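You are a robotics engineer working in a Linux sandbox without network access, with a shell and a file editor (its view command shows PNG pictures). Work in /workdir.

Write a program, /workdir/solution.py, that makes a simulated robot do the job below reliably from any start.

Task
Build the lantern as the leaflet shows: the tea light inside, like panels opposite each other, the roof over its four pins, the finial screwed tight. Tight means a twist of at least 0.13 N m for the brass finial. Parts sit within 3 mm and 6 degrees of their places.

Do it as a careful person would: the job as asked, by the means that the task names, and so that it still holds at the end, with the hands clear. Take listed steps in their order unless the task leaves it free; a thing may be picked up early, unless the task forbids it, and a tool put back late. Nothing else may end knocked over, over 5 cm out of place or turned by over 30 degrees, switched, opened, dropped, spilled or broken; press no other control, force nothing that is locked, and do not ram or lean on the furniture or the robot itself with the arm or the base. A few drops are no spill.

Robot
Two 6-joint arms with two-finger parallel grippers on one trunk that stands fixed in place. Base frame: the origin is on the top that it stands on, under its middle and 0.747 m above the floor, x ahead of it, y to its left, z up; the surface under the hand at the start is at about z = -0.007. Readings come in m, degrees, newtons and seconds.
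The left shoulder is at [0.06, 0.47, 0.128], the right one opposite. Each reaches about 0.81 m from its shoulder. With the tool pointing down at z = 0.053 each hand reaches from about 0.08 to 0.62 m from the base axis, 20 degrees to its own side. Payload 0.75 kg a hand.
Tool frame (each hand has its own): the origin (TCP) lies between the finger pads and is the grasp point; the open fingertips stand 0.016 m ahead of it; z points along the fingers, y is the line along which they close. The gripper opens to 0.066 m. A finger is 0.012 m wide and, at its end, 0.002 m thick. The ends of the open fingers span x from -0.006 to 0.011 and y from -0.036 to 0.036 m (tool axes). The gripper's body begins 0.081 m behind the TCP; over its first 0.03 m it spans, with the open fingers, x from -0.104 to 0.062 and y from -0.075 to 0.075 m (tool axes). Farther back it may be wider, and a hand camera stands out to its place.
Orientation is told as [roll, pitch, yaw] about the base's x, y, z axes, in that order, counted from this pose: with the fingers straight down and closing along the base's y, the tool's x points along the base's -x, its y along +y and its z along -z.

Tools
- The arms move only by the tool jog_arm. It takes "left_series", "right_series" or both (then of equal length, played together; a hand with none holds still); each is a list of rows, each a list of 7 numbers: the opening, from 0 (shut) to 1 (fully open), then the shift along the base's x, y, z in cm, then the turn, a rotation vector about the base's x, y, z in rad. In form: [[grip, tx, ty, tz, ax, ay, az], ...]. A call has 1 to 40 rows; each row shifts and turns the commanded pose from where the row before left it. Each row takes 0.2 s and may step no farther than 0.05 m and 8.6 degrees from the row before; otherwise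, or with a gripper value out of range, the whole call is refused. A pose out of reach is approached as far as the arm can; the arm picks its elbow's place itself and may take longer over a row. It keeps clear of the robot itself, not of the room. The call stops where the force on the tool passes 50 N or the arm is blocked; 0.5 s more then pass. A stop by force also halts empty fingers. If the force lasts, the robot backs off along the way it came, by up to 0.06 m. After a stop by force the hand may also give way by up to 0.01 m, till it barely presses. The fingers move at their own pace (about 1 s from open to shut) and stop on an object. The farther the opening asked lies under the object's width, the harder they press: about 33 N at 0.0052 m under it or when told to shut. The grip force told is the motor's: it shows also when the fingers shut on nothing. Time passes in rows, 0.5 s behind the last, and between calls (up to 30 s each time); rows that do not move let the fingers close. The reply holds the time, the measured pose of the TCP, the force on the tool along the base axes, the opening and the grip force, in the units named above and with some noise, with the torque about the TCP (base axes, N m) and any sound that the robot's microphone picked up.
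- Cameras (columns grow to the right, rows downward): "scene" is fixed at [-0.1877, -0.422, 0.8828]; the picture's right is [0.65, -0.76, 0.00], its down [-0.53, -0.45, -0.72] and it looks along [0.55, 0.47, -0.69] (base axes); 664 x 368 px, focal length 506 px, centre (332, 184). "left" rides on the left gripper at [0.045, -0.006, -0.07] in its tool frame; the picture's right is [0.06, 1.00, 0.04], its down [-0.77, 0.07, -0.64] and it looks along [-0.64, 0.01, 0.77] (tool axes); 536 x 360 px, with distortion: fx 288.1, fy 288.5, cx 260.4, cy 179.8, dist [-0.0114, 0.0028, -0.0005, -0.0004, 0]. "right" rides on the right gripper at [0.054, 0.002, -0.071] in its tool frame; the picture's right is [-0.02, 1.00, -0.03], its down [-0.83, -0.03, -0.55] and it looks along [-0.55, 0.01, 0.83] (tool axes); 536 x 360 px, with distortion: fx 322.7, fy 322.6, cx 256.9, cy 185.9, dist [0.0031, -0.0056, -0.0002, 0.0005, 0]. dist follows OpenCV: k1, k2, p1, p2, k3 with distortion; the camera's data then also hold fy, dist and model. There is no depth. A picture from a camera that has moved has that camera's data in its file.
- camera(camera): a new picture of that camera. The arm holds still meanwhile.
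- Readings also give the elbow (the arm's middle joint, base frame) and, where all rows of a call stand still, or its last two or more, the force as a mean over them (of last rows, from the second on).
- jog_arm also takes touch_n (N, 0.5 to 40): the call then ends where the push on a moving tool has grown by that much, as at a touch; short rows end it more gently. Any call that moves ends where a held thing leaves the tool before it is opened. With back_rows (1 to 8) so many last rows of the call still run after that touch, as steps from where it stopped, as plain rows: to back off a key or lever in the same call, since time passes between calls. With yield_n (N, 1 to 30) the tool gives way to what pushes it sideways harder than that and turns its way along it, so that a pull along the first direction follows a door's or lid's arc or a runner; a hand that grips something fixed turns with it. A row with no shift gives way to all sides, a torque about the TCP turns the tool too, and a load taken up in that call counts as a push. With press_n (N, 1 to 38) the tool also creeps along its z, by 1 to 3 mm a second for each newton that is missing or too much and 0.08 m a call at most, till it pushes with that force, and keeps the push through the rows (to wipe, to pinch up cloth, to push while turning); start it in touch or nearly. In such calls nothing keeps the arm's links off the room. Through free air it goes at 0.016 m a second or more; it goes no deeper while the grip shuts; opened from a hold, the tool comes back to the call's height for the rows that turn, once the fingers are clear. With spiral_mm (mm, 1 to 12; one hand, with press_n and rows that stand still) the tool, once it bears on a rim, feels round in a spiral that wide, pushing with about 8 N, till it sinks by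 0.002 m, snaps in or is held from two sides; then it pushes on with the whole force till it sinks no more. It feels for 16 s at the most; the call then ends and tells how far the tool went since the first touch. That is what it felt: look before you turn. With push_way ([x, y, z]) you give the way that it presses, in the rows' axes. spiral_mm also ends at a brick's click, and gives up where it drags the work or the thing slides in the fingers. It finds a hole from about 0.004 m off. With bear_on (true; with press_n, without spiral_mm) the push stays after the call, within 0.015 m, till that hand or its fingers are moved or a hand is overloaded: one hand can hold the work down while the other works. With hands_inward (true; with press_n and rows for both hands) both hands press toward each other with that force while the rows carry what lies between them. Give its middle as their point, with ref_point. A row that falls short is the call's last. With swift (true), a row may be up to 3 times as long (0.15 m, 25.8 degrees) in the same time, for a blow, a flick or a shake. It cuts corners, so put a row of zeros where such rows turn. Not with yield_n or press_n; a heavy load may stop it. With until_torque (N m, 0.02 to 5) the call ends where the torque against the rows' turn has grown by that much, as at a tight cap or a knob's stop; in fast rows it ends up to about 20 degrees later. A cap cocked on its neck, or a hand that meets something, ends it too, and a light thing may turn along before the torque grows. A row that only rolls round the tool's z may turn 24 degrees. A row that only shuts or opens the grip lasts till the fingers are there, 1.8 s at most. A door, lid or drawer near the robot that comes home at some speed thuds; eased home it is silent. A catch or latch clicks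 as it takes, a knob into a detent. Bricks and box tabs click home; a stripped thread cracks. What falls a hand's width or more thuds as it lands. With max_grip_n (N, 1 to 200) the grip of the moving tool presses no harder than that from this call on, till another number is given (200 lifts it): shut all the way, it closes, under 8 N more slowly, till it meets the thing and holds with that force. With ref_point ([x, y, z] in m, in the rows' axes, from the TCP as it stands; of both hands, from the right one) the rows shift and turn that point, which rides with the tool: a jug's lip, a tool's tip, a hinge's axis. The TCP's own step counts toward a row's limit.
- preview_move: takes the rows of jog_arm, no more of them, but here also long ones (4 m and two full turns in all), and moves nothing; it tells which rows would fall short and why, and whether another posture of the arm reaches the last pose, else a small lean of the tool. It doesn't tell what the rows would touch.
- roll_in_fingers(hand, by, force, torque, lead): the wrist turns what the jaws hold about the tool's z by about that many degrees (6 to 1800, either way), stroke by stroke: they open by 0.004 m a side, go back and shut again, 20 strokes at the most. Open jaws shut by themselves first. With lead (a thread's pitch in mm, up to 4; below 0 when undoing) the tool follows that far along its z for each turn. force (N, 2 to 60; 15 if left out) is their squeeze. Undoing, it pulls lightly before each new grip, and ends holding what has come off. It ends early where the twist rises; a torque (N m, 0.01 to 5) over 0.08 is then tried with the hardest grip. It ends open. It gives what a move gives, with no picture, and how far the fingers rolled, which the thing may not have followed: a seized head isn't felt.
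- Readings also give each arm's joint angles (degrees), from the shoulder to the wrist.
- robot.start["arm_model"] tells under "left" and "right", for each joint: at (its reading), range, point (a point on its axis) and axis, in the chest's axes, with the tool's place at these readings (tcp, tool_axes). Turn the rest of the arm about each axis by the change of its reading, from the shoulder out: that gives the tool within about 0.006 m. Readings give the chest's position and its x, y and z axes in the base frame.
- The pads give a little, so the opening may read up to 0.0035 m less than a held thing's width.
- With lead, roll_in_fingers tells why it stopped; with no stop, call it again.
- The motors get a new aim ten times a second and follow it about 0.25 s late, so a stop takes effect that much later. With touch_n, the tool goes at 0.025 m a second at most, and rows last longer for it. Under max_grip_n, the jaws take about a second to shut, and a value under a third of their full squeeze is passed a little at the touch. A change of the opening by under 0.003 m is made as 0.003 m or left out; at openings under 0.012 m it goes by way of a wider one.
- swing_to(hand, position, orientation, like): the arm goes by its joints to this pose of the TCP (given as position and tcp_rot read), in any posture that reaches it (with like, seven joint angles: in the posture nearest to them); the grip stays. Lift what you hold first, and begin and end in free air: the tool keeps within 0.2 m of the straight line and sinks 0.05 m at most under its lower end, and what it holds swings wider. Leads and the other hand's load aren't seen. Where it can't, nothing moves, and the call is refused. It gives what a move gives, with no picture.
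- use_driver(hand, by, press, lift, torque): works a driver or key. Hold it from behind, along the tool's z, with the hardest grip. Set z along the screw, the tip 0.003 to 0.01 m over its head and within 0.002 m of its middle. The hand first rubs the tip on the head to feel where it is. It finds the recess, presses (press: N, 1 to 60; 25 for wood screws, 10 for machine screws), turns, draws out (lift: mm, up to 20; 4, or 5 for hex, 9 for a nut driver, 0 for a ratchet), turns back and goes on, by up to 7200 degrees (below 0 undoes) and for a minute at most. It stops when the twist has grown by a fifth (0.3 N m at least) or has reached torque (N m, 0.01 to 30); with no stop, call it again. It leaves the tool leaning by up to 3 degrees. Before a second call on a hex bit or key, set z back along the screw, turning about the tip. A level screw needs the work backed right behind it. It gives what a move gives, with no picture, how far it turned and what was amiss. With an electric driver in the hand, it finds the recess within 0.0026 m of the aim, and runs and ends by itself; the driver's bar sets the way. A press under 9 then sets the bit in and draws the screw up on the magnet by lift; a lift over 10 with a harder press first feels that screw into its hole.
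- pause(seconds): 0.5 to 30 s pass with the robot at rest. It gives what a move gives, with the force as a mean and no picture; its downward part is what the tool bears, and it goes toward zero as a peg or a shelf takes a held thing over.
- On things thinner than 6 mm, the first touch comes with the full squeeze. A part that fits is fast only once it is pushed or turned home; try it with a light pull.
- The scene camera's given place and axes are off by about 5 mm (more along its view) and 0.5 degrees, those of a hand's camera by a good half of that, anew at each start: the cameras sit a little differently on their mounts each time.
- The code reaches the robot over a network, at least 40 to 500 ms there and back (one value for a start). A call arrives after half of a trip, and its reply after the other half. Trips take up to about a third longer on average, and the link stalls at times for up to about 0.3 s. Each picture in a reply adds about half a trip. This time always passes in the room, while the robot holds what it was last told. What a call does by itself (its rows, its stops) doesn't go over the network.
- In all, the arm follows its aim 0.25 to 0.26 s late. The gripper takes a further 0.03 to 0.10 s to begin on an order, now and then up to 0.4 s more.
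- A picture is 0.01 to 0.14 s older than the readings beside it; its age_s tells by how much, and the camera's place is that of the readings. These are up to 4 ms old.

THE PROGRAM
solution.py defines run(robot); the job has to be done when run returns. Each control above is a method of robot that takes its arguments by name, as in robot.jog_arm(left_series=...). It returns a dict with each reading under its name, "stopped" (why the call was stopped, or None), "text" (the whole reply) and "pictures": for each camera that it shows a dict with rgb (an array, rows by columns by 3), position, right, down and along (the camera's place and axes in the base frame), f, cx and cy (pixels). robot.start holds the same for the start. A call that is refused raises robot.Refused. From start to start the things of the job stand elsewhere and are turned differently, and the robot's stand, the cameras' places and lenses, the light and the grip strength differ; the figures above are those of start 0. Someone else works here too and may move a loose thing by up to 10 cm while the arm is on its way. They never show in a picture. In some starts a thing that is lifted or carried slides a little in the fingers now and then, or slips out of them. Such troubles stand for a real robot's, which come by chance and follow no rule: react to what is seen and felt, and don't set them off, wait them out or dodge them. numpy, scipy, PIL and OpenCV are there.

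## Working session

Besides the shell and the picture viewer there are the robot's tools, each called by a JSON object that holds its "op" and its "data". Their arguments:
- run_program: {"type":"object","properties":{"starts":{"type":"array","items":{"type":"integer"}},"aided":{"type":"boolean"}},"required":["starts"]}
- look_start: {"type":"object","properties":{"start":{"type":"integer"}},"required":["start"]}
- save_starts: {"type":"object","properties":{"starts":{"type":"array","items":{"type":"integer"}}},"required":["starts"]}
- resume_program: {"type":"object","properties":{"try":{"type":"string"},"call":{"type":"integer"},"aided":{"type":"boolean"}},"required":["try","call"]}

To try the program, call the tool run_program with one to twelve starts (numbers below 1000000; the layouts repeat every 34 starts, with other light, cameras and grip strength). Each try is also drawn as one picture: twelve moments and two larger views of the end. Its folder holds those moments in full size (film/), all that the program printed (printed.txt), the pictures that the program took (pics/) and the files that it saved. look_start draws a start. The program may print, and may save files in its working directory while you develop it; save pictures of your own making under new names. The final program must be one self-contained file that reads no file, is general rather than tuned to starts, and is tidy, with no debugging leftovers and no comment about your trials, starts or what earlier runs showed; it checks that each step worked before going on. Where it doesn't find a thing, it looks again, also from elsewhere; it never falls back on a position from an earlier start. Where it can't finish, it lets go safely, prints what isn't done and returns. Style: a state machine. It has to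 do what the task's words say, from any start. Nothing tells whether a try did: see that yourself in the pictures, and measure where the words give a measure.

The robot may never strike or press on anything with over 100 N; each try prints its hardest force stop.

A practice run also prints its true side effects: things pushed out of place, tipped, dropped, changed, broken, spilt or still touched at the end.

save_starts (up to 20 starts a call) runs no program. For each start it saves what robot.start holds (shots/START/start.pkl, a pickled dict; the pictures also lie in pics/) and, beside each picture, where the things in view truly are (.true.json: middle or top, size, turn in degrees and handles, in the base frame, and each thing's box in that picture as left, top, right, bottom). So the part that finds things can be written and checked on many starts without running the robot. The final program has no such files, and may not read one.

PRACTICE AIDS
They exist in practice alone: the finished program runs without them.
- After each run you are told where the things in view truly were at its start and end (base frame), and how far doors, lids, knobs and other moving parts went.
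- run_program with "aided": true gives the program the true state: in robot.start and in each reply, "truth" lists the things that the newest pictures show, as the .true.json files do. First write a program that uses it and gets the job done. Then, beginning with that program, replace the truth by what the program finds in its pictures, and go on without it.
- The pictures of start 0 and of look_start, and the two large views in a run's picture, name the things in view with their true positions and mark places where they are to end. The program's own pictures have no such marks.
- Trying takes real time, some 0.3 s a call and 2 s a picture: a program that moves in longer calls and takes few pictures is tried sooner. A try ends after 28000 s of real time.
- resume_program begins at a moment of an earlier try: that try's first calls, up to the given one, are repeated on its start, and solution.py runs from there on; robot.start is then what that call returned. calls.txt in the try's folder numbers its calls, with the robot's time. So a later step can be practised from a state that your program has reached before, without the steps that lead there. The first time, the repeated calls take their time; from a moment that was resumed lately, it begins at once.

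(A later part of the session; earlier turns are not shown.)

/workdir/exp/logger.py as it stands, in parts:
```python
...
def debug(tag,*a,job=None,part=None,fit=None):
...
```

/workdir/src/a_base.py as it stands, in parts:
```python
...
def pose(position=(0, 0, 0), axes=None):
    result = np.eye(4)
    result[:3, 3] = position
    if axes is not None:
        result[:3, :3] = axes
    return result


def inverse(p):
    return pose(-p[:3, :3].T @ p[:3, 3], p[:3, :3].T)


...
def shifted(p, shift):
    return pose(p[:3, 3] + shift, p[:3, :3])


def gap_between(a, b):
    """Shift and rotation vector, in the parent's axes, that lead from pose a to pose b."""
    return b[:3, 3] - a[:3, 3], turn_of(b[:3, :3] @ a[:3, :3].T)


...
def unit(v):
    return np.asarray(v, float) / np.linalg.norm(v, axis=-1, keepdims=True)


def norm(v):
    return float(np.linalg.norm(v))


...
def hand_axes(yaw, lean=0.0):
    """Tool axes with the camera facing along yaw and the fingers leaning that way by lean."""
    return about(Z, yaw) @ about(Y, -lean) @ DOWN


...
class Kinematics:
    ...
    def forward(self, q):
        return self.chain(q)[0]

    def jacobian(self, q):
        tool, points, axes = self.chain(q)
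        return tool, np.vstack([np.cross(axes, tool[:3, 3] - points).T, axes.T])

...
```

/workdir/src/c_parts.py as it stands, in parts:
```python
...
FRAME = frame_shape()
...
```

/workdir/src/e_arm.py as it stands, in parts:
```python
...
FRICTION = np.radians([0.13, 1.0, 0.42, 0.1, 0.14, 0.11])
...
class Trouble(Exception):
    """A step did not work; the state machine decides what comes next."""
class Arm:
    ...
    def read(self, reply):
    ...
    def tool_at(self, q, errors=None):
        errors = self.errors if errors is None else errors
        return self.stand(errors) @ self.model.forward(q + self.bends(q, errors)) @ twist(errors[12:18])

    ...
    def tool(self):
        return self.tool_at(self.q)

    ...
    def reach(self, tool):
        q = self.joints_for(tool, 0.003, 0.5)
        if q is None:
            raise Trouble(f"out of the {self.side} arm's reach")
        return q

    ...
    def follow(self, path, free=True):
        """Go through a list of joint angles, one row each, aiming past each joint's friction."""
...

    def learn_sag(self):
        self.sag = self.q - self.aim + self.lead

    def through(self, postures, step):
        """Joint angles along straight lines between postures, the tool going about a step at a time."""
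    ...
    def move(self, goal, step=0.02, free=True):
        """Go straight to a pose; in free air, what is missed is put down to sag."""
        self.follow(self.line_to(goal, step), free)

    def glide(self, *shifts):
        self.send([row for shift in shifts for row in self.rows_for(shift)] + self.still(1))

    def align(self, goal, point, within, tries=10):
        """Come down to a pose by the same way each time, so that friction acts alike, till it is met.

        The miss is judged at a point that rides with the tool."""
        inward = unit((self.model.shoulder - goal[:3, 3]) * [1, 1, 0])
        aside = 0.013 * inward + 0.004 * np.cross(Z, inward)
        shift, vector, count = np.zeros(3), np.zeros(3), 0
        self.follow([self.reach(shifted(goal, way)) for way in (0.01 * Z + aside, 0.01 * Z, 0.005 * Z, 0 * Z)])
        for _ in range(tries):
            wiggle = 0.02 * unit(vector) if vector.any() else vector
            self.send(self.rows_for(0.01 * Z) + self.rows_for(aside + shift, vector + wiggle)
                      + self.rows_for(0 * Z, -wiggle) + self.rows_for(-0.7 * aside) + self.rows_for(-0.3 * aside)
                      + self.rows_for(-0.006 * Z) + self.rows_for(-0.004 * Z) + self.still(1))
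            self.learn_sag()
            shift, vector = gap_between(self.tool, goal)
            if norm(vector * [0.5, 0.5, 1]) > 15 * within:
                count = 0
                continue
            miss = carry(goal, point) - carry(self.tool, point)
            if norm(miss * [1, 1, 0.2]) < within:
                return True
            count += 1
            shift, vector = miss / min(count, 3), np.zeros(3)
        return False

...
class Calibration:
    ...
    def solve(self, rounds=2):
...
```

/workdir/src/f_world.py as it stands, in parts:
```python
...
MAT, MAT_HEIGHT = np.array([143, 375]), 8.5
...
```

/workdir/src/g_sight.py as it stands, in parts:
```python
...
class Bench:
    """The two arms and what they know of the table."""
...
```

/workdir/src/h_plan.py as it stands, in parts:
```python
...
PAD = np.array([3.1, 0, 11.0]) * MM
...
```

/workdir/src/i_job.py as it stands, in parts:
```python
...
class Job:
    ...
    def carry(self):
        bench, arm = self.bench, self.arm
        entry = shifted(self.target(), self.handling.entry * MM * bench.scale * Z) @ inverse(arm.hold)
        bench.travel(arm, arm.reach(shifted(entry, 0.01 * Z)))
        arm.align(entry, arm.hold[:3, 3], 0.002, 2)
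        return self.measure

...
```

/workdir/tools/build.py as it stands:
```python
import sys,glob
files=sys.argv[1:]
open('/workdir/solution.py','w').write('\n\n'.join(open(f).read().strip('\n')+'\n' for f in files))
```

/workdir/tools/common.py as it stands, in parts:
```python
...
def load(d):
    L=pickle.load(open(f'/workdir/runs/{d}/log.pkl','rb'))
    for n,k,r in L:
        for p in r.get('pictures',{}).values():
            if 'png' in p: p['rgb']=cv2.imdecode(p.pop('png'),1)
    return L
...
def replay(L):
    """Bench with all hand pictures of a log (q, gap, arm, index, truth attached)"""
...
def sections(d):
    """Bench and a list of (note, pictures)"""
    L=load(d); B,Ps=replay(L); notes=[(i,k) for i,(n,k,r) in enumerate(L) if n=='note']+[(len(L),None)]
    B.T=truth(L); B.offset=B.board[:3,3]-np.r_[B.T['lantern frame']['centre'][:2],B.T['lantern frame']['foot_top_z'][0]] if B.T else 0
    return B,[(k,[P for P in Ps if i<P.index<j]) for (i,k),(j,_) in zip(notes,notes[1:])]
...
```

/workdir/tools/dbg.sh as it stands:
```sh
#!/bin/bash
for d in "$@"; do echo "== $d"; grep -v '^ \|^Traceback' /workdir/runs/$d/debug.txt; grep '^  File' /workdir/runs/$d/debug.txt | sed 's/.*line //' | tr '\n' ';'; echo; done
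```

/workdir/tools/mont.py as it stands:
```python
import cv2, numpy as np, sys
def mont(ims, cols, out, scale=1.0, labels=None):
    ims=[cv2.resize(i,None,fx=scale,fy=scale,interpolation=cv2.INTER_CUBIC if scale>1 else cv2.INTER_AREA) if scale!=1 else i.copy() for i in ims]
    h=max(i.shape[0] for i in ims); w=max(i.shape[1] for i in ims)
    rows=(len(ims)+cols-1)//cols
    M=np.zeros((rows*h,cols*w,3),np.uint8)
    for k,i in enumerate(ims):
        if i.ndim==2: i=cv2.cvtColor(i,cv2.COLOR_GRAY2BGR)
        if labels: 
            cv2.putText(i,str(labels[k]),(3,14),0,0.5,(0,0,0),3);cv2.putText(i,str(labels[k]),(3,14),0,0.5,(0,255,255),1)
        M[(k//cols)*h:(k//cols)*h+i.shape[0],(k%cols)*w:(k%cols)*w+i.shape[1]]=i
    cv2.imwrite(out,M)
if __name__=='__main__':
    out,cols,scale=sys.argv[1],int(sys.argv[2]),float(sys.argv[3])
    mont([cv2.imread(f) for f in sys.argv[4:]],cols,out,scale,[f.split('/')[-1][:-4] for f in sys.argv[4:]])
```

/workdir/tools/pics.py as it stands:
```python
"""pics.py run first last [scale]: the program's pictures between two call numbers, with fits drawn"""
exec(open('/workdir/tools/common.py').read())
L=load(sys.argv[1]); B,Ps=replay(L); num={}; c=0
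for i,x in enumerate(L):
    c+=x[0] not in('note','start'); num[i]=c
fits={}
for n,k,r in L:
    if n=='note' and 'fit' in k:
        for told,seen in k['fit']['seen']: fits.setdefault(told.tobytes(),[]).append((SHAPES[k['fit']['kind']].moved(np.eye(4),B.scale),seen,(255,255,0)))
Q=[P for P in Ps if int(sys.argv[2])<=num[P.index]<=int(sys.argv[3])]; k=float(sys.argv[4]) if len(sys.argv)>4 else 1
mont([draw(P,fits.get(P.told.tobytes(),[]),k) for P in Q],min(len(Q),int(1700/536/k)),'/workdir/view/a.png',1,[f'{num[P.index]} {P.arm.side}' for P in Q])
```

```bash
cd /workdir && rm -f view/*; python3 tools/pics.py 015_start8 117 124 1; mv view/a.png view/b.png; python3 tools/pics.py 015_start8 170 176 1; python3 -c "
import cv2,numpy as np
cv2.imwrite('view/a.png',np.vstack([cv2.imread('view/b.png'),cv2.imread('view/a.png')]))"; cat > tools/calls.py <<'EOF'
"""calls.py run first last [rows]"""
exec(open('/workdir/tools/common.py').read())
L=pickle.load(open(f'/workdir/runs/{sys.argv[1]}/log.pkl','rb')); c=0; np.set_printoptions(precision=1)
for n,k,r in L:
    c+=n not in('note','start')
    if int(sys.argv[2])<=c<=int(sys.argv[3]):
        if n=='note': print('  #',k.get('line','')); continue
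        for s in('left','right'):
            if s+'_series' in k or k.get('hand')==s:
                R=np.array(k.get(s+'_series',[[0]*7]))
                print(c,s[0],len(R),'cmd',R[:,1:4].sum(0)*10,np.degrees(R[:,4:].sum(0)),'pos',np.array(r[s+'_position'])*1000,'F',r[s+'_wrist_force'],'T',r[s+'_wrist_torque'],'g %.1f'%(r[s+'_finger_gap']*1000),(r['stopped'] or '')[:60])
                if len(sys.argv)>4: print(np.c_[R[:,1:4]*10,np.degrees(R[:,4:])].round(1).tolist())
EOF
python3 tools/calls.py 015_start8 183 185 1; python3 tools/calls.py 015_start8 125 134
```

```text
183 l 8 cmd [ 0.3  0.2 -0.1] [0. 0. 0.] pos [339.5  48.3 216.8] F [2.3, -3.3, 7.4] T [0.16, 0.11, -0.01] g 2.3 
[[0.0, 0.0, 10.0, 0.0, 0.0, 0.0], [-10.4, 8.7, -0.1, 0.0, 0.0, 0.0], [0.0, 0.0, 0.0, -0.0, -0.0, -0.0], [7.4, -6.0, -0.0, 0.0, 0.0, 0.0], [3.2, -2.6, -0.0, 0.0, 0.0, 0.0], [-0.0, -0.0, -6.0, 0.0, 0.0, 0.0], [-0.0, -0.0, -4.0, 0.0, 0.0, 0.0], [0.0, 0.0, 0.0, 0.0, 0.0, 0.0]]
  # aligned True [0.0 -0.2 104.5 -1.0 -2.7 -0.4]
184 l 8 cmd [  0.6   0.1 -19.6] [ 0.2 -0.   0.2] pos [340.2  48.1 198.6] F [1.4, -1.6, 5.7] T [0.0, 0.06, 0.0] g 2.7 
[[0.1, -0.1, -3.1, 0.1, 0.0, 0.0], [0.1, 0.0, -2.8, 0.0, -0.0, 0.0], [0.1, 0.0, -2.7, 0.0, -0.0, 0.0], [0.1, 0.0, -2.7, 0.0, -0.0, 0.0], [0.1, 0.0, -2.8, 0.0, -0.0, 0.0], [0.1, 0.0, -2.7, 0.0, -0.0, 0.0], [0.1, 0.0, -2.7, 0.0, -0.0, 0.0], [0.0, 0.0, 0.0, 0.0, 0.0, 0.0]]
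  # pecked 85.28 [0.4 0.3 86.3 0.1 -4.5 -0.6]
185 l 16 cmd [  0.8   1.4 -86.4] [ 0.1 -0.1  0.6] pos [346.1  42.9 165.7] F [-4.2, 3.8, -3.8] T [-0.08, -0.2, 0.04] g 2.7 stopped in row 16 (left hand): the force on the tool passed 
[[-0.1, -0.1, -4.8, -0.2, -0.0, -0.0], [0.2, 0.2, -5.8, 0.0, -0.0, 0.1], [0.1, 0.1, -5.8, 0.0, -0.0, 0.0], [0.1, 0.1, -5.8, 0.0, -0.0, 0.0], [0.1, 0.1, -5.8, 0.0, -0.0, 0.0], [0.0, 0.1, -5.8, 0.0, -0.0, 0.0], [0.0, 0.1, -5.8, 0.0, -0.0, 0.0], [0.0, 0.1, -5.8, 0.0, -0.0, 0.0], [0.1, 0.1, -5.8, 0.0, -0.0, 0.0], [0.1, 0.1, -5.8, 0.0, -0.0, 0.0], [0.1, 0.1, -5.8, 0.0, -0.0, 0.0], [0.1, 0.1, -5.8, 0.0, -0.0, 0.0], [0.1, 0.1, -5.8, 0.0, -0.0, 0.0], [0.1, 0.1, -5.8, 0.0, -0.0, 0.0], [0.0, 0.1, -5.8, 0.0, -0.0, 0.0], [0.0, 0.0, 0.0, 0.0, 0.0, 0.0]]
125 l 6 cmd [-1.8 -1.6  4.1] [-1.5  0.3  0.7] pos [296.   36.1  49.3] F [-1.3, 2.0, 1.8] T [0.06, 0.14, 0.0] g 32.8 
126 l 8 cmd [ 0. -0.  0.] [0. 0. 0.] pos [293.1  35.9  50. ] F [-0.9, 1.0, 2.6] T [0.17, 0.14, -0.01] g 32.8 
127 l 8 cmd [ 1.9  0.6 -0.5] [-0.3 -0.2 -0.6] pos [295.5  37.8  49.8] F [-1.9, 1.9, 2.2] T [0.2, 0.09, -0.01] g 32.8 
128 l 8 cmd [-0.3 -1.3 -0.2] [0. 0. 0.] pos [294.9  36.6  48.7] F [-2.1, 3.4, 1.7] T [0.19, 0.11, -0.05] g 32.8 
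129 l 8 cmd [ 0.1 -0.1  0.9] [-0.  -0.3  0.4] pos [295.2  36.9  49.2] F [-2.0, 4.3, 2.1] T [0.24, 0.06, -0.01] g 32.8 
  # aligned True [-0.4 0.3 9.2 1.9 1.5 -0.7]
130 l 5 cmd [ -0.2  -0.2 -11.5] [-0.   0.1  0.1] pos [297.5  32.9  45.4] F [2.3, -4.4, 12.7] T [0.39, -0.11, 0.0] g 32.8 
  # pecked -2.00 [4.3 2.1 5.2 8.8 -15.6 -1.0]
131 l 4 cmd [ 3.1 -4.8 38.4] [-2.2 -1.4 -0.2] pos [297.2  33.6  55.4] F [-1.9, 1.0, -4.6] T [-0.19, -0.1, 0.02] g 32.8 
132 l 6 cmd [ -4.7   8.1 -27.7] [2.8 1.6 0. ] pos [293.8  37.4  52.1] F [1.3, -2.5, 3.7] T [0.16, 0.14, -0.07] g 32.8 
133 l 8 cmd [ 0. -0.  0.] [0. 0. 0.] pos [292.8  39.5  49.3] F [-2.5, 2.7, 1.3] T [0.22, 0.15, 0.02] g 32.8 
134 l 8 cmd [ 2.2 -3.   0.2] [-0.6 -0.1 -0.3] pos [295.9  36.6  50. ] F [-1.6, 1.8, 2.9] T [0.24, 0.08, -0.05] g 32.8 
```

View /workdir/view/a.png

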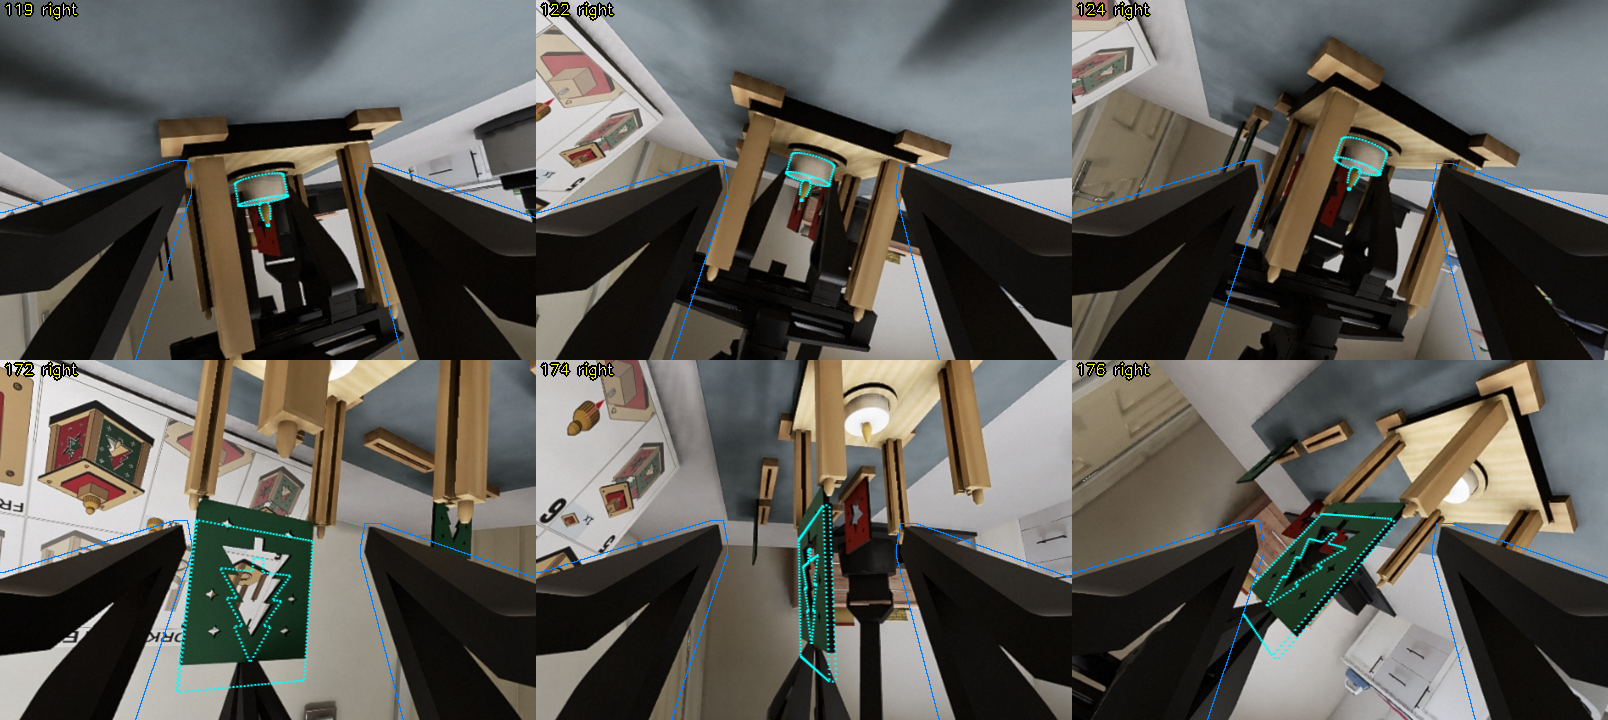

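```bash
cd /workdir && cat > tools/track.py <<'EOF'
"""track.py run name first last: truth of the nearest such thing in the moving hand's axes"""
exec(open('/workdir/tools/common.py').read())
L=load(sys.argv[1]); B,_=replay([x for x in L if x[0]!='camera']); c=0; np.set_printoptions(precision=1)
for n,k,r in L:
    c+=n not in('note','start')
    if int(sys.argv[3])<=c<=int(sys.argv[4]) and n!='note':
        for a in B.arms:
            if a.side+'_series' in k or k.get('hand')==a.side:
                a.read(r); T=[t for t in r.get('truth',[]) if sys.argv[2] in t['name']]; F=[t for t in r.get('truth',[]) if 'lantern frame' in t['name'] or 'lantern board' in t['name']]
                if T and a.gap<.06:
                    t=min(T,key=lambda t:norm(t['centre']-a.tool[:3,3])); print(c,a.side[0],'t%.0f'%r['time'],(t['centre']-carry(a.tool,PAD))*1000,t['centre'][2],t['yaw'],t['tilt'],'gap %.1f'%(a.gap*1000),r[a.side+'_grasp_force'],[(f['centre'],f['tilt']) for f in F[:1]])
EOF
python3 tools/track.py 015_start8 fir 160 185; python3 tools/track.py 015_start8 light 110 131; cat > /tmp/c.py <<'EOF'
exec(open('/workdir/tools/common.py').read())
B,_=replay(load('015_start8')[:1]); a=B.left; K=a.model; np.set_printoptions(precision=1)
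for p,yaw,lean in (((.3,.04,.05),-90,4),((.39,.0,.21),-90,35),((.34,-.05,.21),0,50),((.35,.25,.1),-90,30)):
    g=pose(p,hand_axes(yaw,lean)); inward=unit((K.shoulder-g[:3,3])*[1,1,0]); aside=.013*inward+.004*np.cross(Z,inward)
    J=np.linalg.inv(K.jacobian(K.solve(g))[1]); print('deg per 10mm up',np.degrees(J[:,:3]@Z*.01),'inward',np.degrees(J[:,:3]@inward*.01))
    q=K.solve(g); way=[0*Z,.01*Z,.01*Z+aside,.01*Z,0*Z]
    for rep in range(2):
        out=[]
        for u,v in zip(way,way[1:]):
            for w in np.linspace(u,v,5): aim=K.solve(shifted(g,w)); q=q.clip(aim-FRICTION,aim+FRICTION)
            out.append(K.forward(q)[:3,3])
    d=(np.array(out)-out[-1])*1000; print('  inward',d@inward,'up',d[:,2])
EOF
python3 /tmp/c.py
```

```text
160 l t352 [  2.6  -3.8 -57.9] 0.045 97.0 0 gap 24.2 0.1 [([0.297, 0.046, 0.058], 0)]
161 l t354 [  3.5  -4.7 -57.4] 0.045 97.0 0 gap 24.2 0.1 [([0.297, 0.046, 0.058], 0)]
162 l t357 [  2.5  -4.5 -58.9] 0.045 97.0 0 gap 24.2 0.1 [([0.297, 0.046, 0.058], 0)]
164 l t359 [  1.   -4.4 -39.2] 0.045 97.0 0 gap 24.2 0.0 [([0.297, 0.046, 0.058], 0)]
165 l t361 [  1.9  -4.7 -37.9] 0.045 96.0 0 gap 2.7 33.0 [([0.297, 0.046, 0.058], 0)]
166 l t363 [  2.5  -4.9 -38.3] 0.077 96.0 1 gap 2.7 33.3 [([0.297, 0.046, 0.058], 0)]
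167 l t367 [ -0.2  -3.1 -45. ] 0.16 97.0 1 gap 2.3 33.2 [([0.297, 0.046, 0.058], 0)]
168 l t369 [  0.8  -4.7 -50.2] 0.152 97.0 0 gap 2.3 33.2 [([0.297, 0.046, 0.058], 0)]
169 l t372 [  1.7  -6.  -49. ] 0.153 97.0 2 gap 2.3 33.4 [([0.297, 0.046, 0.058], 0)]
177 l t392 [  0.3  -4.3 -49.7] 0.151 97.0 1 gap 2.3 33.1 [([0.297, 0.047, 0.058], 0)]
178 l t394 [  0.2  -5.5 -48.5] 0.153 97.0 2 gap 2.3 33.1 [([0.297, 0.046, 0.058], 0)]
179 l t397 [  0.4  -6.  -49.5] 0.152 97.0 3 gap 2.3 33.0 [([0.297, 0.045, 0.058], 0)]
180 l t399 [  1.3  -8.9 -48.5] 0.154 97.0 6 gap 2.3 33.3 [([0.298, 0.044, 0.059], 2)]
181 l t402 [  0.4  -9.4 -48.8] 0.153 97.0 7 gap 2.3 33.1 [([0.297, 0.042, 0.061], 3)]
182 l t404 [  1.5 -13.2 -47.7] 0.154 97.0 12 gap 2.3 32.9 [([0.297, 0.042, 0.061], 3)]
183 l t407 [  3.8 -16.6 -46.5] 0.154 97.0 16 gap 2.3 32.9 [([0.297, 0.045, 0.058], 1)]
184 l t409 [  4.4 -27.4 -41.3] 0.141 97.0 33 gap 2.7 33.2 [([0.298, 0.034, 0.067], 12)]
185 l t413 [  4.3 -35.6 -14. ] 0.135 95.0 50 gap 2.7 32.4 [([0.303, 0.008, 0.058], 0)]
111 l t230 [-3.5  0.3  3.4] 0.017 -10.0 0 gap 49.9 0.1 [([0.296, 0.046, 0.058], 0)]
112 l t231 [-2.7  0.6  4.5] 0.017 -10.0 0 gap 32.8 32.5 [([0.296, 0.046, 0.058], 0)]
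113 l t233 [-2.5  0.   4.3] 0.044 -9.0 0 gap 32.8 32.8 [([0.296, 0.046, 0.058], 0)]
114 l t237 [-0.4  0.3  4.1] 0.054 -26.0 0 gap 32.8 33.1 [([0.296, 0.046, 0.058], 0)]
115 l t239 [-0.4  0.3  3.5] 0.037 -26.0 1 gap 32.8 33.3 [([0.296, 0.046, 0.058], 0)]
116 l t242 [ 0.1 -0.6  4. ] 0.036 -27.0 1 gap 32.8 33.3 [([0.296, 0.046, 0.058], 0)]
125 l t266 [-0.4 -0.3  4.1] 0.04 -25.0 1 gap 32.8 33.3 [([0.296, 0.046, 0.058], 0)]
126 l t269 [-0.6 -0.1  4.4] 0.041 -25.0 0 gap 32.8 32.8 [([0.296, 0.046, 0.058], 0)]
127 l t271 [0.1 0.  3.7] 0.04 -26.0 1 gap 32.8 33.0 [([0.296, 0.046, 0.058], 0)]
128 l t274 [-0.4  0.2  3.8] 0.039 -26.0 0 gap 32.8 32.6 [([0.296, 0.046, 0.058], 0)]
129 l t276 [-0.8 -0.1  4.2] 0.04 -26.0 0 gap 32.8 32.9 [([0.296, 0.046, 0.058], 0)]
130 l t278 [0.  0.1 4.1] 0.036 -26.0 1 gap 32.8 33.2 [([0.296, 0.046, 0.058], 0)]
131 l t280 [-0.8  0.3  4.1] 0.046 -26.0 1 gap 32.8 33.3 [([0.296, 0.046, 0.058], 0)]
deg per 10mm up [-0.  -0.7 -0.8 -0.   1.5  0.1] inward [-0.  -1.9  3.2  0.  -1.3 -0.1]
  inward [ 4.4 15.5  3.6  0. ] up [-0.3 -7.   5.7  0. ]
deg per 10mm up [-0.   0.  -1.9 -0.4  1.7  0.9] inward [-0.2 -2.3  3.8  0.3 -1.2 -0.8]
  inward [ 1.5 10.   1.5  0. ] up [ 5.6 -9.1  5.6  0. ]
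deg per 10mm up [-0.   0.2 -2.2  0.2  1.3 -1.5] inward [ 0.3 -3.   5.4 -0.3 -1.4  2. ]
  inward [ 1.  10.3  1.   0. ] up [ 7.9 -7.5  7.9  0. ]
deg per 10mm up [-0.  -1.  -1.  -0.9  1.6  1.5] inward [-0.5 -1.7  2.   0.2 -0.1 -0.7]
  inward [ 3.9 13.7  3.6  0. ] up [-0.3 -2.1  5.9  0. ]
```

```bash
cd /workdir
python3 - <<'EOF'
s=open('src/e_arm.py').read()
s=s.replace('''    def learn_sag(self):
        self.sag = self.q - self.aim + self.lead
''','''    def learn_sag(self, share=1.0):
        self.sag = self.sag + share * (self.q - self.aim + self.lead - self.sag)
''')
s=s.replace('''    def align(self''','''    def foresee(self, shifts):
        """Where friction will let the tool come to rest after these shifts of the command."""
        command, aim, lead = self.command, self.aim, self.lead
        for shift in shifts:
            command = shifted(command, shift)
            before, aim = aim, self.model.solve(command)
            if aim is None:
                raise Trouble(f"out of the {self.side} arm's reach")
            lead = (lead + aim - before).clip(-FRICTION, FRICTION)
        return self.tool_at(aim - lead + self.sag)

    def steer(self, point, goal, hop=0.0):
        """Bring a point that rides with the tool to a goal by shifts alone, which are finer than turns.

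        The way leads up by hop, across, and down to the goal."""
        start = carry(self.foresee([]), point)
        top = max(start[2], goal[2]) + hop
        stops = [[*start[:2], top], [*goal[:2], top]] if hop else [start]
        count = int(norm(goal - stops[-1]) / 0.005) + 1
        shifts = []
        for stop in stops[:-1] + list(np.linspace(stops[-1], goal, count + 1))[not hop:]:
            shift = np.zeros(3)
            for _ in range(25):
                miss = stop - carry(self.foresee(shifts + [shift]), point)
                if norm(miss) < 0.00003:
                    break
                shift = shift + 0.7 * miss
            shifts.append(shift)
        self.glide(*shifts)

    def align(self''')
s=s.replace("aside = 0.013 * inward + 0.004 * np.cross(Z, inward)","aside = 0.013 * inward + 0.004 * np.cross(Z, inward) + 0.012 * Z")
open('src/e_arm.py','w').write(s)
EOF
cat > exp/e5.py <<'EOF'
def run(robot):
    B=Bench(robot); a=B.left; rng=np.random.default_rng(1)
    for p,yaw,lean,drop in (((.3,.06,.17),-90,4,0),((.39,.0,.21),-90,35,.08),((.34,-.05,.2),0,55,.08),((.35,.25,.17),-90,30,0),((.3,.05,.2),-90,20,.08)):
        g=pose(p,hand_axes(yaw,lean)); a.follow(a.through([a.q,a.reach(shifted(g,.03*Z))],.04)); a.move(shifted(g,.015*Z),.006)
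        pt=carry(inverse(g),g[:3,3]-drop*Z); goal=carry(g,pt); debug('pose',p,(carry(a.tool,pt)-goal-.015*Z)*1000,np.degrees(gap_between(g,a.tool)[1]))
        for k,(dz,hop) in enumerate([(.015,0),(.015,0),(.015,0),(0,0),(0,0),(0,0),(-.003,0),(-.003,.004),(-.003,.004),(-.003,.004),(-.003,.004),(.02,0)]):
            c0=a.command[:3,3]; a.steer(pt,goal+dz*Z,hop); a.learn_sag(.5)
            debug('  ',dz,hop,(carry(a.tool,pt)-goal-dz*Z)*1000,np.degrees(gap_between(g,a.tool)[1]),(a.command[:3,3]-c0)*1000)
EOF
python3 tools/build.py src/*.py exp/e5.py exp/logger.py
```

```text
(no output)
```

{"op": "run_program", "data": {"starts": [3], "aided": true}}

```text
start 3: the program ran to its end; ended at 4 s after 1 calls; force stops 0; side effects: none; picture: runs/016_start3/film.png
truly, at the start (base frame, m): battery tea light middle [0.265, -0.081, 0.017], turned 128.0 degrees; fir panel middle [0.298, 0.327, 0.047], turned 98.0 degrees; fir panel middle [0.406, 0.338, 0.047], turned 92.0 degrees; star panel middle [0.399, 0.203, 0.047], turned 91.0 degrees; star panel middle [0.286, 0.203, 0.047], turned 92.0 degrees; lantern roof middle [0.383, -0.205, 0.02], turned -12.0 degrees; brass finial middle [0.272, -0.233, 0.012], turned 128.0 degrees; lantern frame middle [0.346, 0.036, 0.06], turned -88.0 degrees; lantern board middle [0.346, 0.036, 0.0], turned -88.0 degrees; lantern leaflet middle [0.613, 0.057, 0.123], turned -90.0 degrees; beeswax candle middle [0.477, -0.435, 0.045], turned -101.0 degrees
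truly, at the end (base frame, m): battery tea light middle [0.265, -0.081, 0.017], turned 128.0 degrees; fir panel middle [0.298, 0.327, 0.047], turned 98.0 degrees; fir panel middle [0.406, 0.338, 0.047], turned 92.0 degrees; star panel middle [0.399, 0.203, 0.047], turned 91.0 degrees; star panel middle [0.286, 0.203, 0.047], turned 92.0 degrees; lantern roof middle [0.383, -0.205, 0.02], turned -12.0 degrees; brass finial middle [0.272, -0.233, 0.012], turned 128.0 degrees; lantern frame middle [0.346, 0.036, 0.06], turned -88.0 degrees; lantern board middle [0.346, 0.036, 0.0], turned -88.0 degrees; lantern leaflet middle [0.613, 0.057, 0.123], turned -90.0 degrees; beeswax candle middle [0.477, -0.435, 0.045], turned -101.0 degrees; brass candle cup middle [0.325, -0.464, 0.015], turned -66.0 degrees
 arm was stopped: {self.stopped}")
<run_path>.Trouble: the left arm was stopped: stopped in row 15 (left hand): the arm was blocked (hand on the other arm); the commanded pose is now the measured one
```

```bash
cd /workdir && tools/dbg.sh 016_start3
```

```text
== 016_start3
<run_path>.Trouble: the left arm was stopped: stopped in row 15 (left hand): the arm was blocked (hand on the other arm); the commanded pose is now the measured one
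1785, in run;1739, in run;887, in follow;872, in send;
```

```bash
cd /workdir && sed -i 's/a=B.left; rng=np.random.default_rng(1)/a=B.left; B.park(B.right); B.park(a)/' exp/e5.py && python3 tools/build.py src/*.py exp/e5.py exp/logger.py
```

```text
(no output)
```

{"op": "run_program", "data": {"starts": [3], "aided": true}}

```text
start 3: the program ran to its end; ended at 111 s after 72 calls; force stops 0; side effects: none; picture: runs/017_start3/film.png
truly, at the start (base frame, m): battery tea light middle [0.265, -0.081, 0.017], turned 128.0 degrees; fir panel middle [0.298, 0.327, 0.047], turned 98.0 degrees; fir panel middle [0.406, 0.338, 0.047], turned 92.0 degrees; star panel middle [0.399, 0.203, 0.047], turned 91.0 degrees; star panel middle [0.286, 0.203, 0.047], turned 92.0 degrees; lantern roof middle [0.383, -0.205, 0.02], turned -12.0 degrees; brass finial middle [0.272, -0.233, 0.012], turned 128.0 degrees; lantern frame middle [0.346, 0.036, 0.06], turned -88.0 degrees; lantern board middle [0.346, 0.036, 0.0], turned -88.0 degrees; lantern leaflet middle [0.613, 0.057, 0.123], turned -90.0 degrees; beeswax candle middle [0.477, -0.435, 0.045], turned -101.0 degrees
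truly, at the end (base frame, m): battery tea light middle [0.265, -0.081, 0.017], turned 128.0 degrees; fir panel middle [0.298, 0.327, 0.047], turned 98.0 degrees; fir panel middle [0.406, 0.338, 0.047], turned 92.0 degrees; star panel middle [0.399, 0.203, 0.047], turned 91.0 degrees; star panel middle [0.286, 0.203, 0.047], turned 92.0 degrees; lantern roof middle [0.383, -0.205, 0.02], turned -12.0 degrees; brass finial middle [0.272, -0.233, 0.012], turned 128.0 degrees; lantern frame middle [0.346, 0.036, 0.06], turned -88.0 degrees; lantern board middle [0.346, 0.036, 0.0], turned -88.0 degrees; brass candle cup middle [0.245, -0.469, 0.018], turned -10.0 degrees; brass candle cup middle [0.325, -0.464, 0.015], turned -66.0 degrees; beeswax candle middle [0.409, -0.497, 0.045], turned -95.0 degrees; brass candle cup middle [0.385, -0.547, 0.015], turned -51.0 degrees; beeswax candle middle [0.477, -0.435, 0.045], turned -101.0 degrees; beeswax candle middle [0.479, -0.489, 0.045], turned -105.0 degrees; lantern leaflet middle [0.613, 0.057, 0.123], turned -90.0 degrees
```

```bash
cd /workdir && tools/dbg.sh 017_start3
```

```text
== 017_start3
pose (0.3, 0.06, 0.17) [0.8 -0.1 -1.4] [0.4 0.1 -0.2]
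pose (0.39, 0.0, 0.21) [-1.0 0.8 -1.2] [0.1 0.2 -0.4]
pose (0.34, -0.05, 0.2) [0.4 1.3 -0.4] [0.1 -0.4 0.2]
pose (0.35, 0.25, 0.17) [-0.4 0.7 -3.0] [-0.1 0.5 -0.2]
pose (0.3, 0.05, 0.2) [-1.4 0.0 1.2] [0.1 0.1 0.1]
```

```bash
cd /workdir && sed 's/^ *//; s/0.00 \[/[/' runs/017_start3/debug.txt | cut -c1-75
```

```text
pose (0.3, 0.06, 0.17) [0.8 -0.1 -1.4] [0.4 0.1 -0.2]
0.01 0 [0.6 0.1 -0.5] [0.4 0.0 -0.2] [-1.1 0.6 1.3]
0.01 0 [0.6 0.1 -0.5] [0.4 0.0 -0.2] [-0.4 0.0 0.2]
0.01 0 [0.6 0.1 -0.5] [0.4 0.0 -0.2] [-0.4 0.0 0.2]
0 0 [-0.2 0.9 -1.9] [0.4 0.1 -0.2] [0.3 -1.1 -17.0]
0 0 [0.2 0.6 -1.0] [0.3 -0.0 -0.2] [1.5 -2.7 0.1]
0 0 [0.7 0.1 0.5] [0.2 -0.1 -0.2] [-0.1 -0.4 0.1]
-0.00 0 [0.5 0.2 0.8] [0.1 -0.1 -0.2] [-1.7 2.1 -3.4]
-0.00 [0.6 0.2 0.7] [0.1 -0.1 -0.2] [-0.3 -0.1 -0.4]
-0.00 [0.1 0.8 -0.0] [0.3 -0.0 -0.2] [-0.3 -0.1 -0.2]
-0.00 [0.3 0.2 0.1] [0.2 -0.1 -0.2] [-0.0 -0.4 -0.7]
-0.00 [-0.2 0.4 -0.6] [0.2 -0.1 -0.2] [-0.2 -0.1 -0.1]
0.02 0 [0.5 -0.7 0.5] [0.1 -0.1 -0.4] [1.3 -1.9 24.3]
pose (0.39, 0.0, 0.21) [-1.0 0.8 -1.2] [0.1 0.2 -0.4]
0.01 0 [0.1 -0.1 -0.5] [-0.2 -0.0 -0.3] [3.6 -3.6 -4.4]
0.01 0 [0.4 -0.5 0.2] [-0.2 -0.1 -0.3] [-1.0 1.1 2.8]
0.01 0 [0.3 -0.4 0.3] [-0.2 -0.1 -0.3] [-2.5 2.8 2.4]
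0 0 [-0.6 1.2 -1.0] [0.1 0.2 -0.4] [0.8 -0.8 -15.4]
0 0 [-0.0 0.3 -0.9] [-0.1 0.1 -0.4] [0.9 -4.4 -2.7]
0 0 [-0.3 0.2 -0.9] [-0.0 0.1 -0.4] [-0.6 0.6 2.1]
-0.00 0 [-0.7 0.7 -2.0] [0.1 0.3 -0.1] [-1.7 1.4 -2.6]
-0.00 [-0.1 -0.4 0.9] [-0.1 0.0 -0.2] [0.4 -0.3 -0.1]
-0.00 [-0.4 0.8 -1.7] [0.1 0.2 -0.2] [0.0 0.2 -0.2]
-0.00 [-0.0 0.3 1.0] [-0.0 0.1 -0.3] [0.2 -0.4 -0.1]
-0.00 [0.4 -0.6 1.1] [-0.2 -0.0 -0.2] [-0.0 -0.2 -0.8]
0.02 0 [1.0 -0.9 1.8] [-0.6 -0.3 -0.5] [3.5 0.7 20.4]
pose (0.34, -0.05, 0.2) [0.4 1.3 -0.4] [0.1 -0.4 0.2]
0.01 0 [-0.3 -1.0 1.9] [0.2 0.1 0.3] [-2.3 -3.8 5.1]
0.01 0 [-0.4 -0.7 1.4] [0.3 0.1 0.3] [2.0 3.4 2.6]
0.01 0 [-0.3 0.0 -0.2] [0.5 0.1 0.3] [0.2 0.4 0.2]
0 0 [-0.5 1.4 -2.1] [0.9 0.5 0.1] [0.9 -0.2 -15.1]
0 0 [-0.1 0.6 -0.5] [0.7 0.4 0.2] [0.7 -2.9 -2.6]
0 0 [-0.1 0.6 -0.5] [0.7 0.4 0.2] [0.0 -0.1 0.2]
-0.00 0 [-0.4 0.5 -1.2] [0.6 0.4 0.1] [-0.4 1.7 -2.5]
-0.00 [-0.3 -0.3 3.3] [0.5 0.3 0.1] [0.0 -0.3 1.4]
-0.00 [1.2 -0.3 1.0] [0.4 0.3 0.1] [0.3 0.2 -1.3]
-0.00 [-0.4 0.6 -1.9] [0.7 0.4 0.1] [-0.6 0.2 0.3]
-0.00 [0.5 -1.3 4.0] [0.2 0.2 0.1] [0.1 -0.3 0.8]
0.02 0 [-0.9 -0.7 -0.8] [0.4 0.1 0.3] [-2.8 -1.9 20.5]
pose (0.35, 0.25, 0.17) [-0.4 0.7 -3.0] [-0.1 0.5 -0.2]
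0.01 0 [0.5 -0.5 -0.7] [0.1 0.7 -0.3] [2.9 -2.0 7.7]
0.01 0 [0.1 0.3 0.2] [0.2 0.9 -0.4] [0.7 1.6 0.5]
0.01 0 [0.1 -0.2 -0.1] [0.2 1.0 -0.5] [-0.5 -1.5 -0.2]
0 0 [0.2 0.2 -0.5] [0.2 0.4 -0.5] [-2.4 2.5 -19.4]
0 0 [0.2 -0.2 0.3] [0.2 0.7 -0.4] [2.0 -1.7 4.5]
0 0 [0.2 -0.2 0.2] [0.2 0.7 -0.5] [-2.2 1.9 -2.4]
-0.00 0 [-1.1 0.3 -0.7] [0.3 0.8 -0.3] [-1.2 -1.3 -3.6]
-0.00 [0.0 -0.9 1.5] [0.2 0.6 -0.4] [0.5 -0.2 0.5]
-0.00 [-0.5 0.4 -1.0] [0.3 0.7 -0.3] [0.0 0.5 -0.9]
-0.00 [-0.9 0.5 -1.2] [0.3 0.8 -0.3] [0.2 -0.2 0.8]
-0.00 [-0.2 0.3 1.3] [0.3 0.8 -0.4] [0.4 -0.2 1.0]
0.02 0 [0.4 -1.8 2.4] [0.7 2.2 -0.4] [1.2 -0.5 36.1]
pose (0.3, 0.05, 0.2) [-1.4 0.0 1.2] [0.1 0.1 0.1]
0.01 0 [-0.4 -0.1 -0.4] [-0.1 -0.1 -0.0] [2.9 0.6 -2.9]
0.01 0 [0.0 -0.0 -0.9] [-0.1 -0.1 0.0] [1.7 -2.2 0.5]
0.01 0 [0.0 -0.0 -0.8] [-0.1 -0.1 0.0] [-0.0 0.0 0.4]
0 0 [-0.6 0.1 -1.9] [0.0 -0.1 0.4] [-3.5 0.9 -15.6]
0 0 [-0.7 -0.1 -1.5] [-0.0 -0.1 0.3] [3.7 -1.3 0.8]
0 0 [0.6 -0.5 -0.0] [-0.2 -0.3 0.3] [0.3 0.1 0.6]
-0.00 0 [-0.0 0.7 -0.8] [-0.0 -0.1 0.4] [-3.6 1.6 -2.8]
-0.00 [0.2 0.1 0.9] [-0.1 -0.2 0.4] [0.1 -0.3 -0.1]
-0.00 [0.7 -0.4 1.8] [-0.2 -0.3 0.4] [-0.1 -0.1 -0.6]
-0.00 [-0.8 0.2 -1.4] [-0.1 -0.2 0.3] [-0.3 0.2 -0.3]
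-0.00 [-0.1 -0.5 1.2] [-0.2 -0.2 0.3] [2.1 0.9 -0.1]
0.02 0 [0.4 0.5 -1.0] [-0.1 -0.0 -0.1] [2.0 -1.1 24.4]
```

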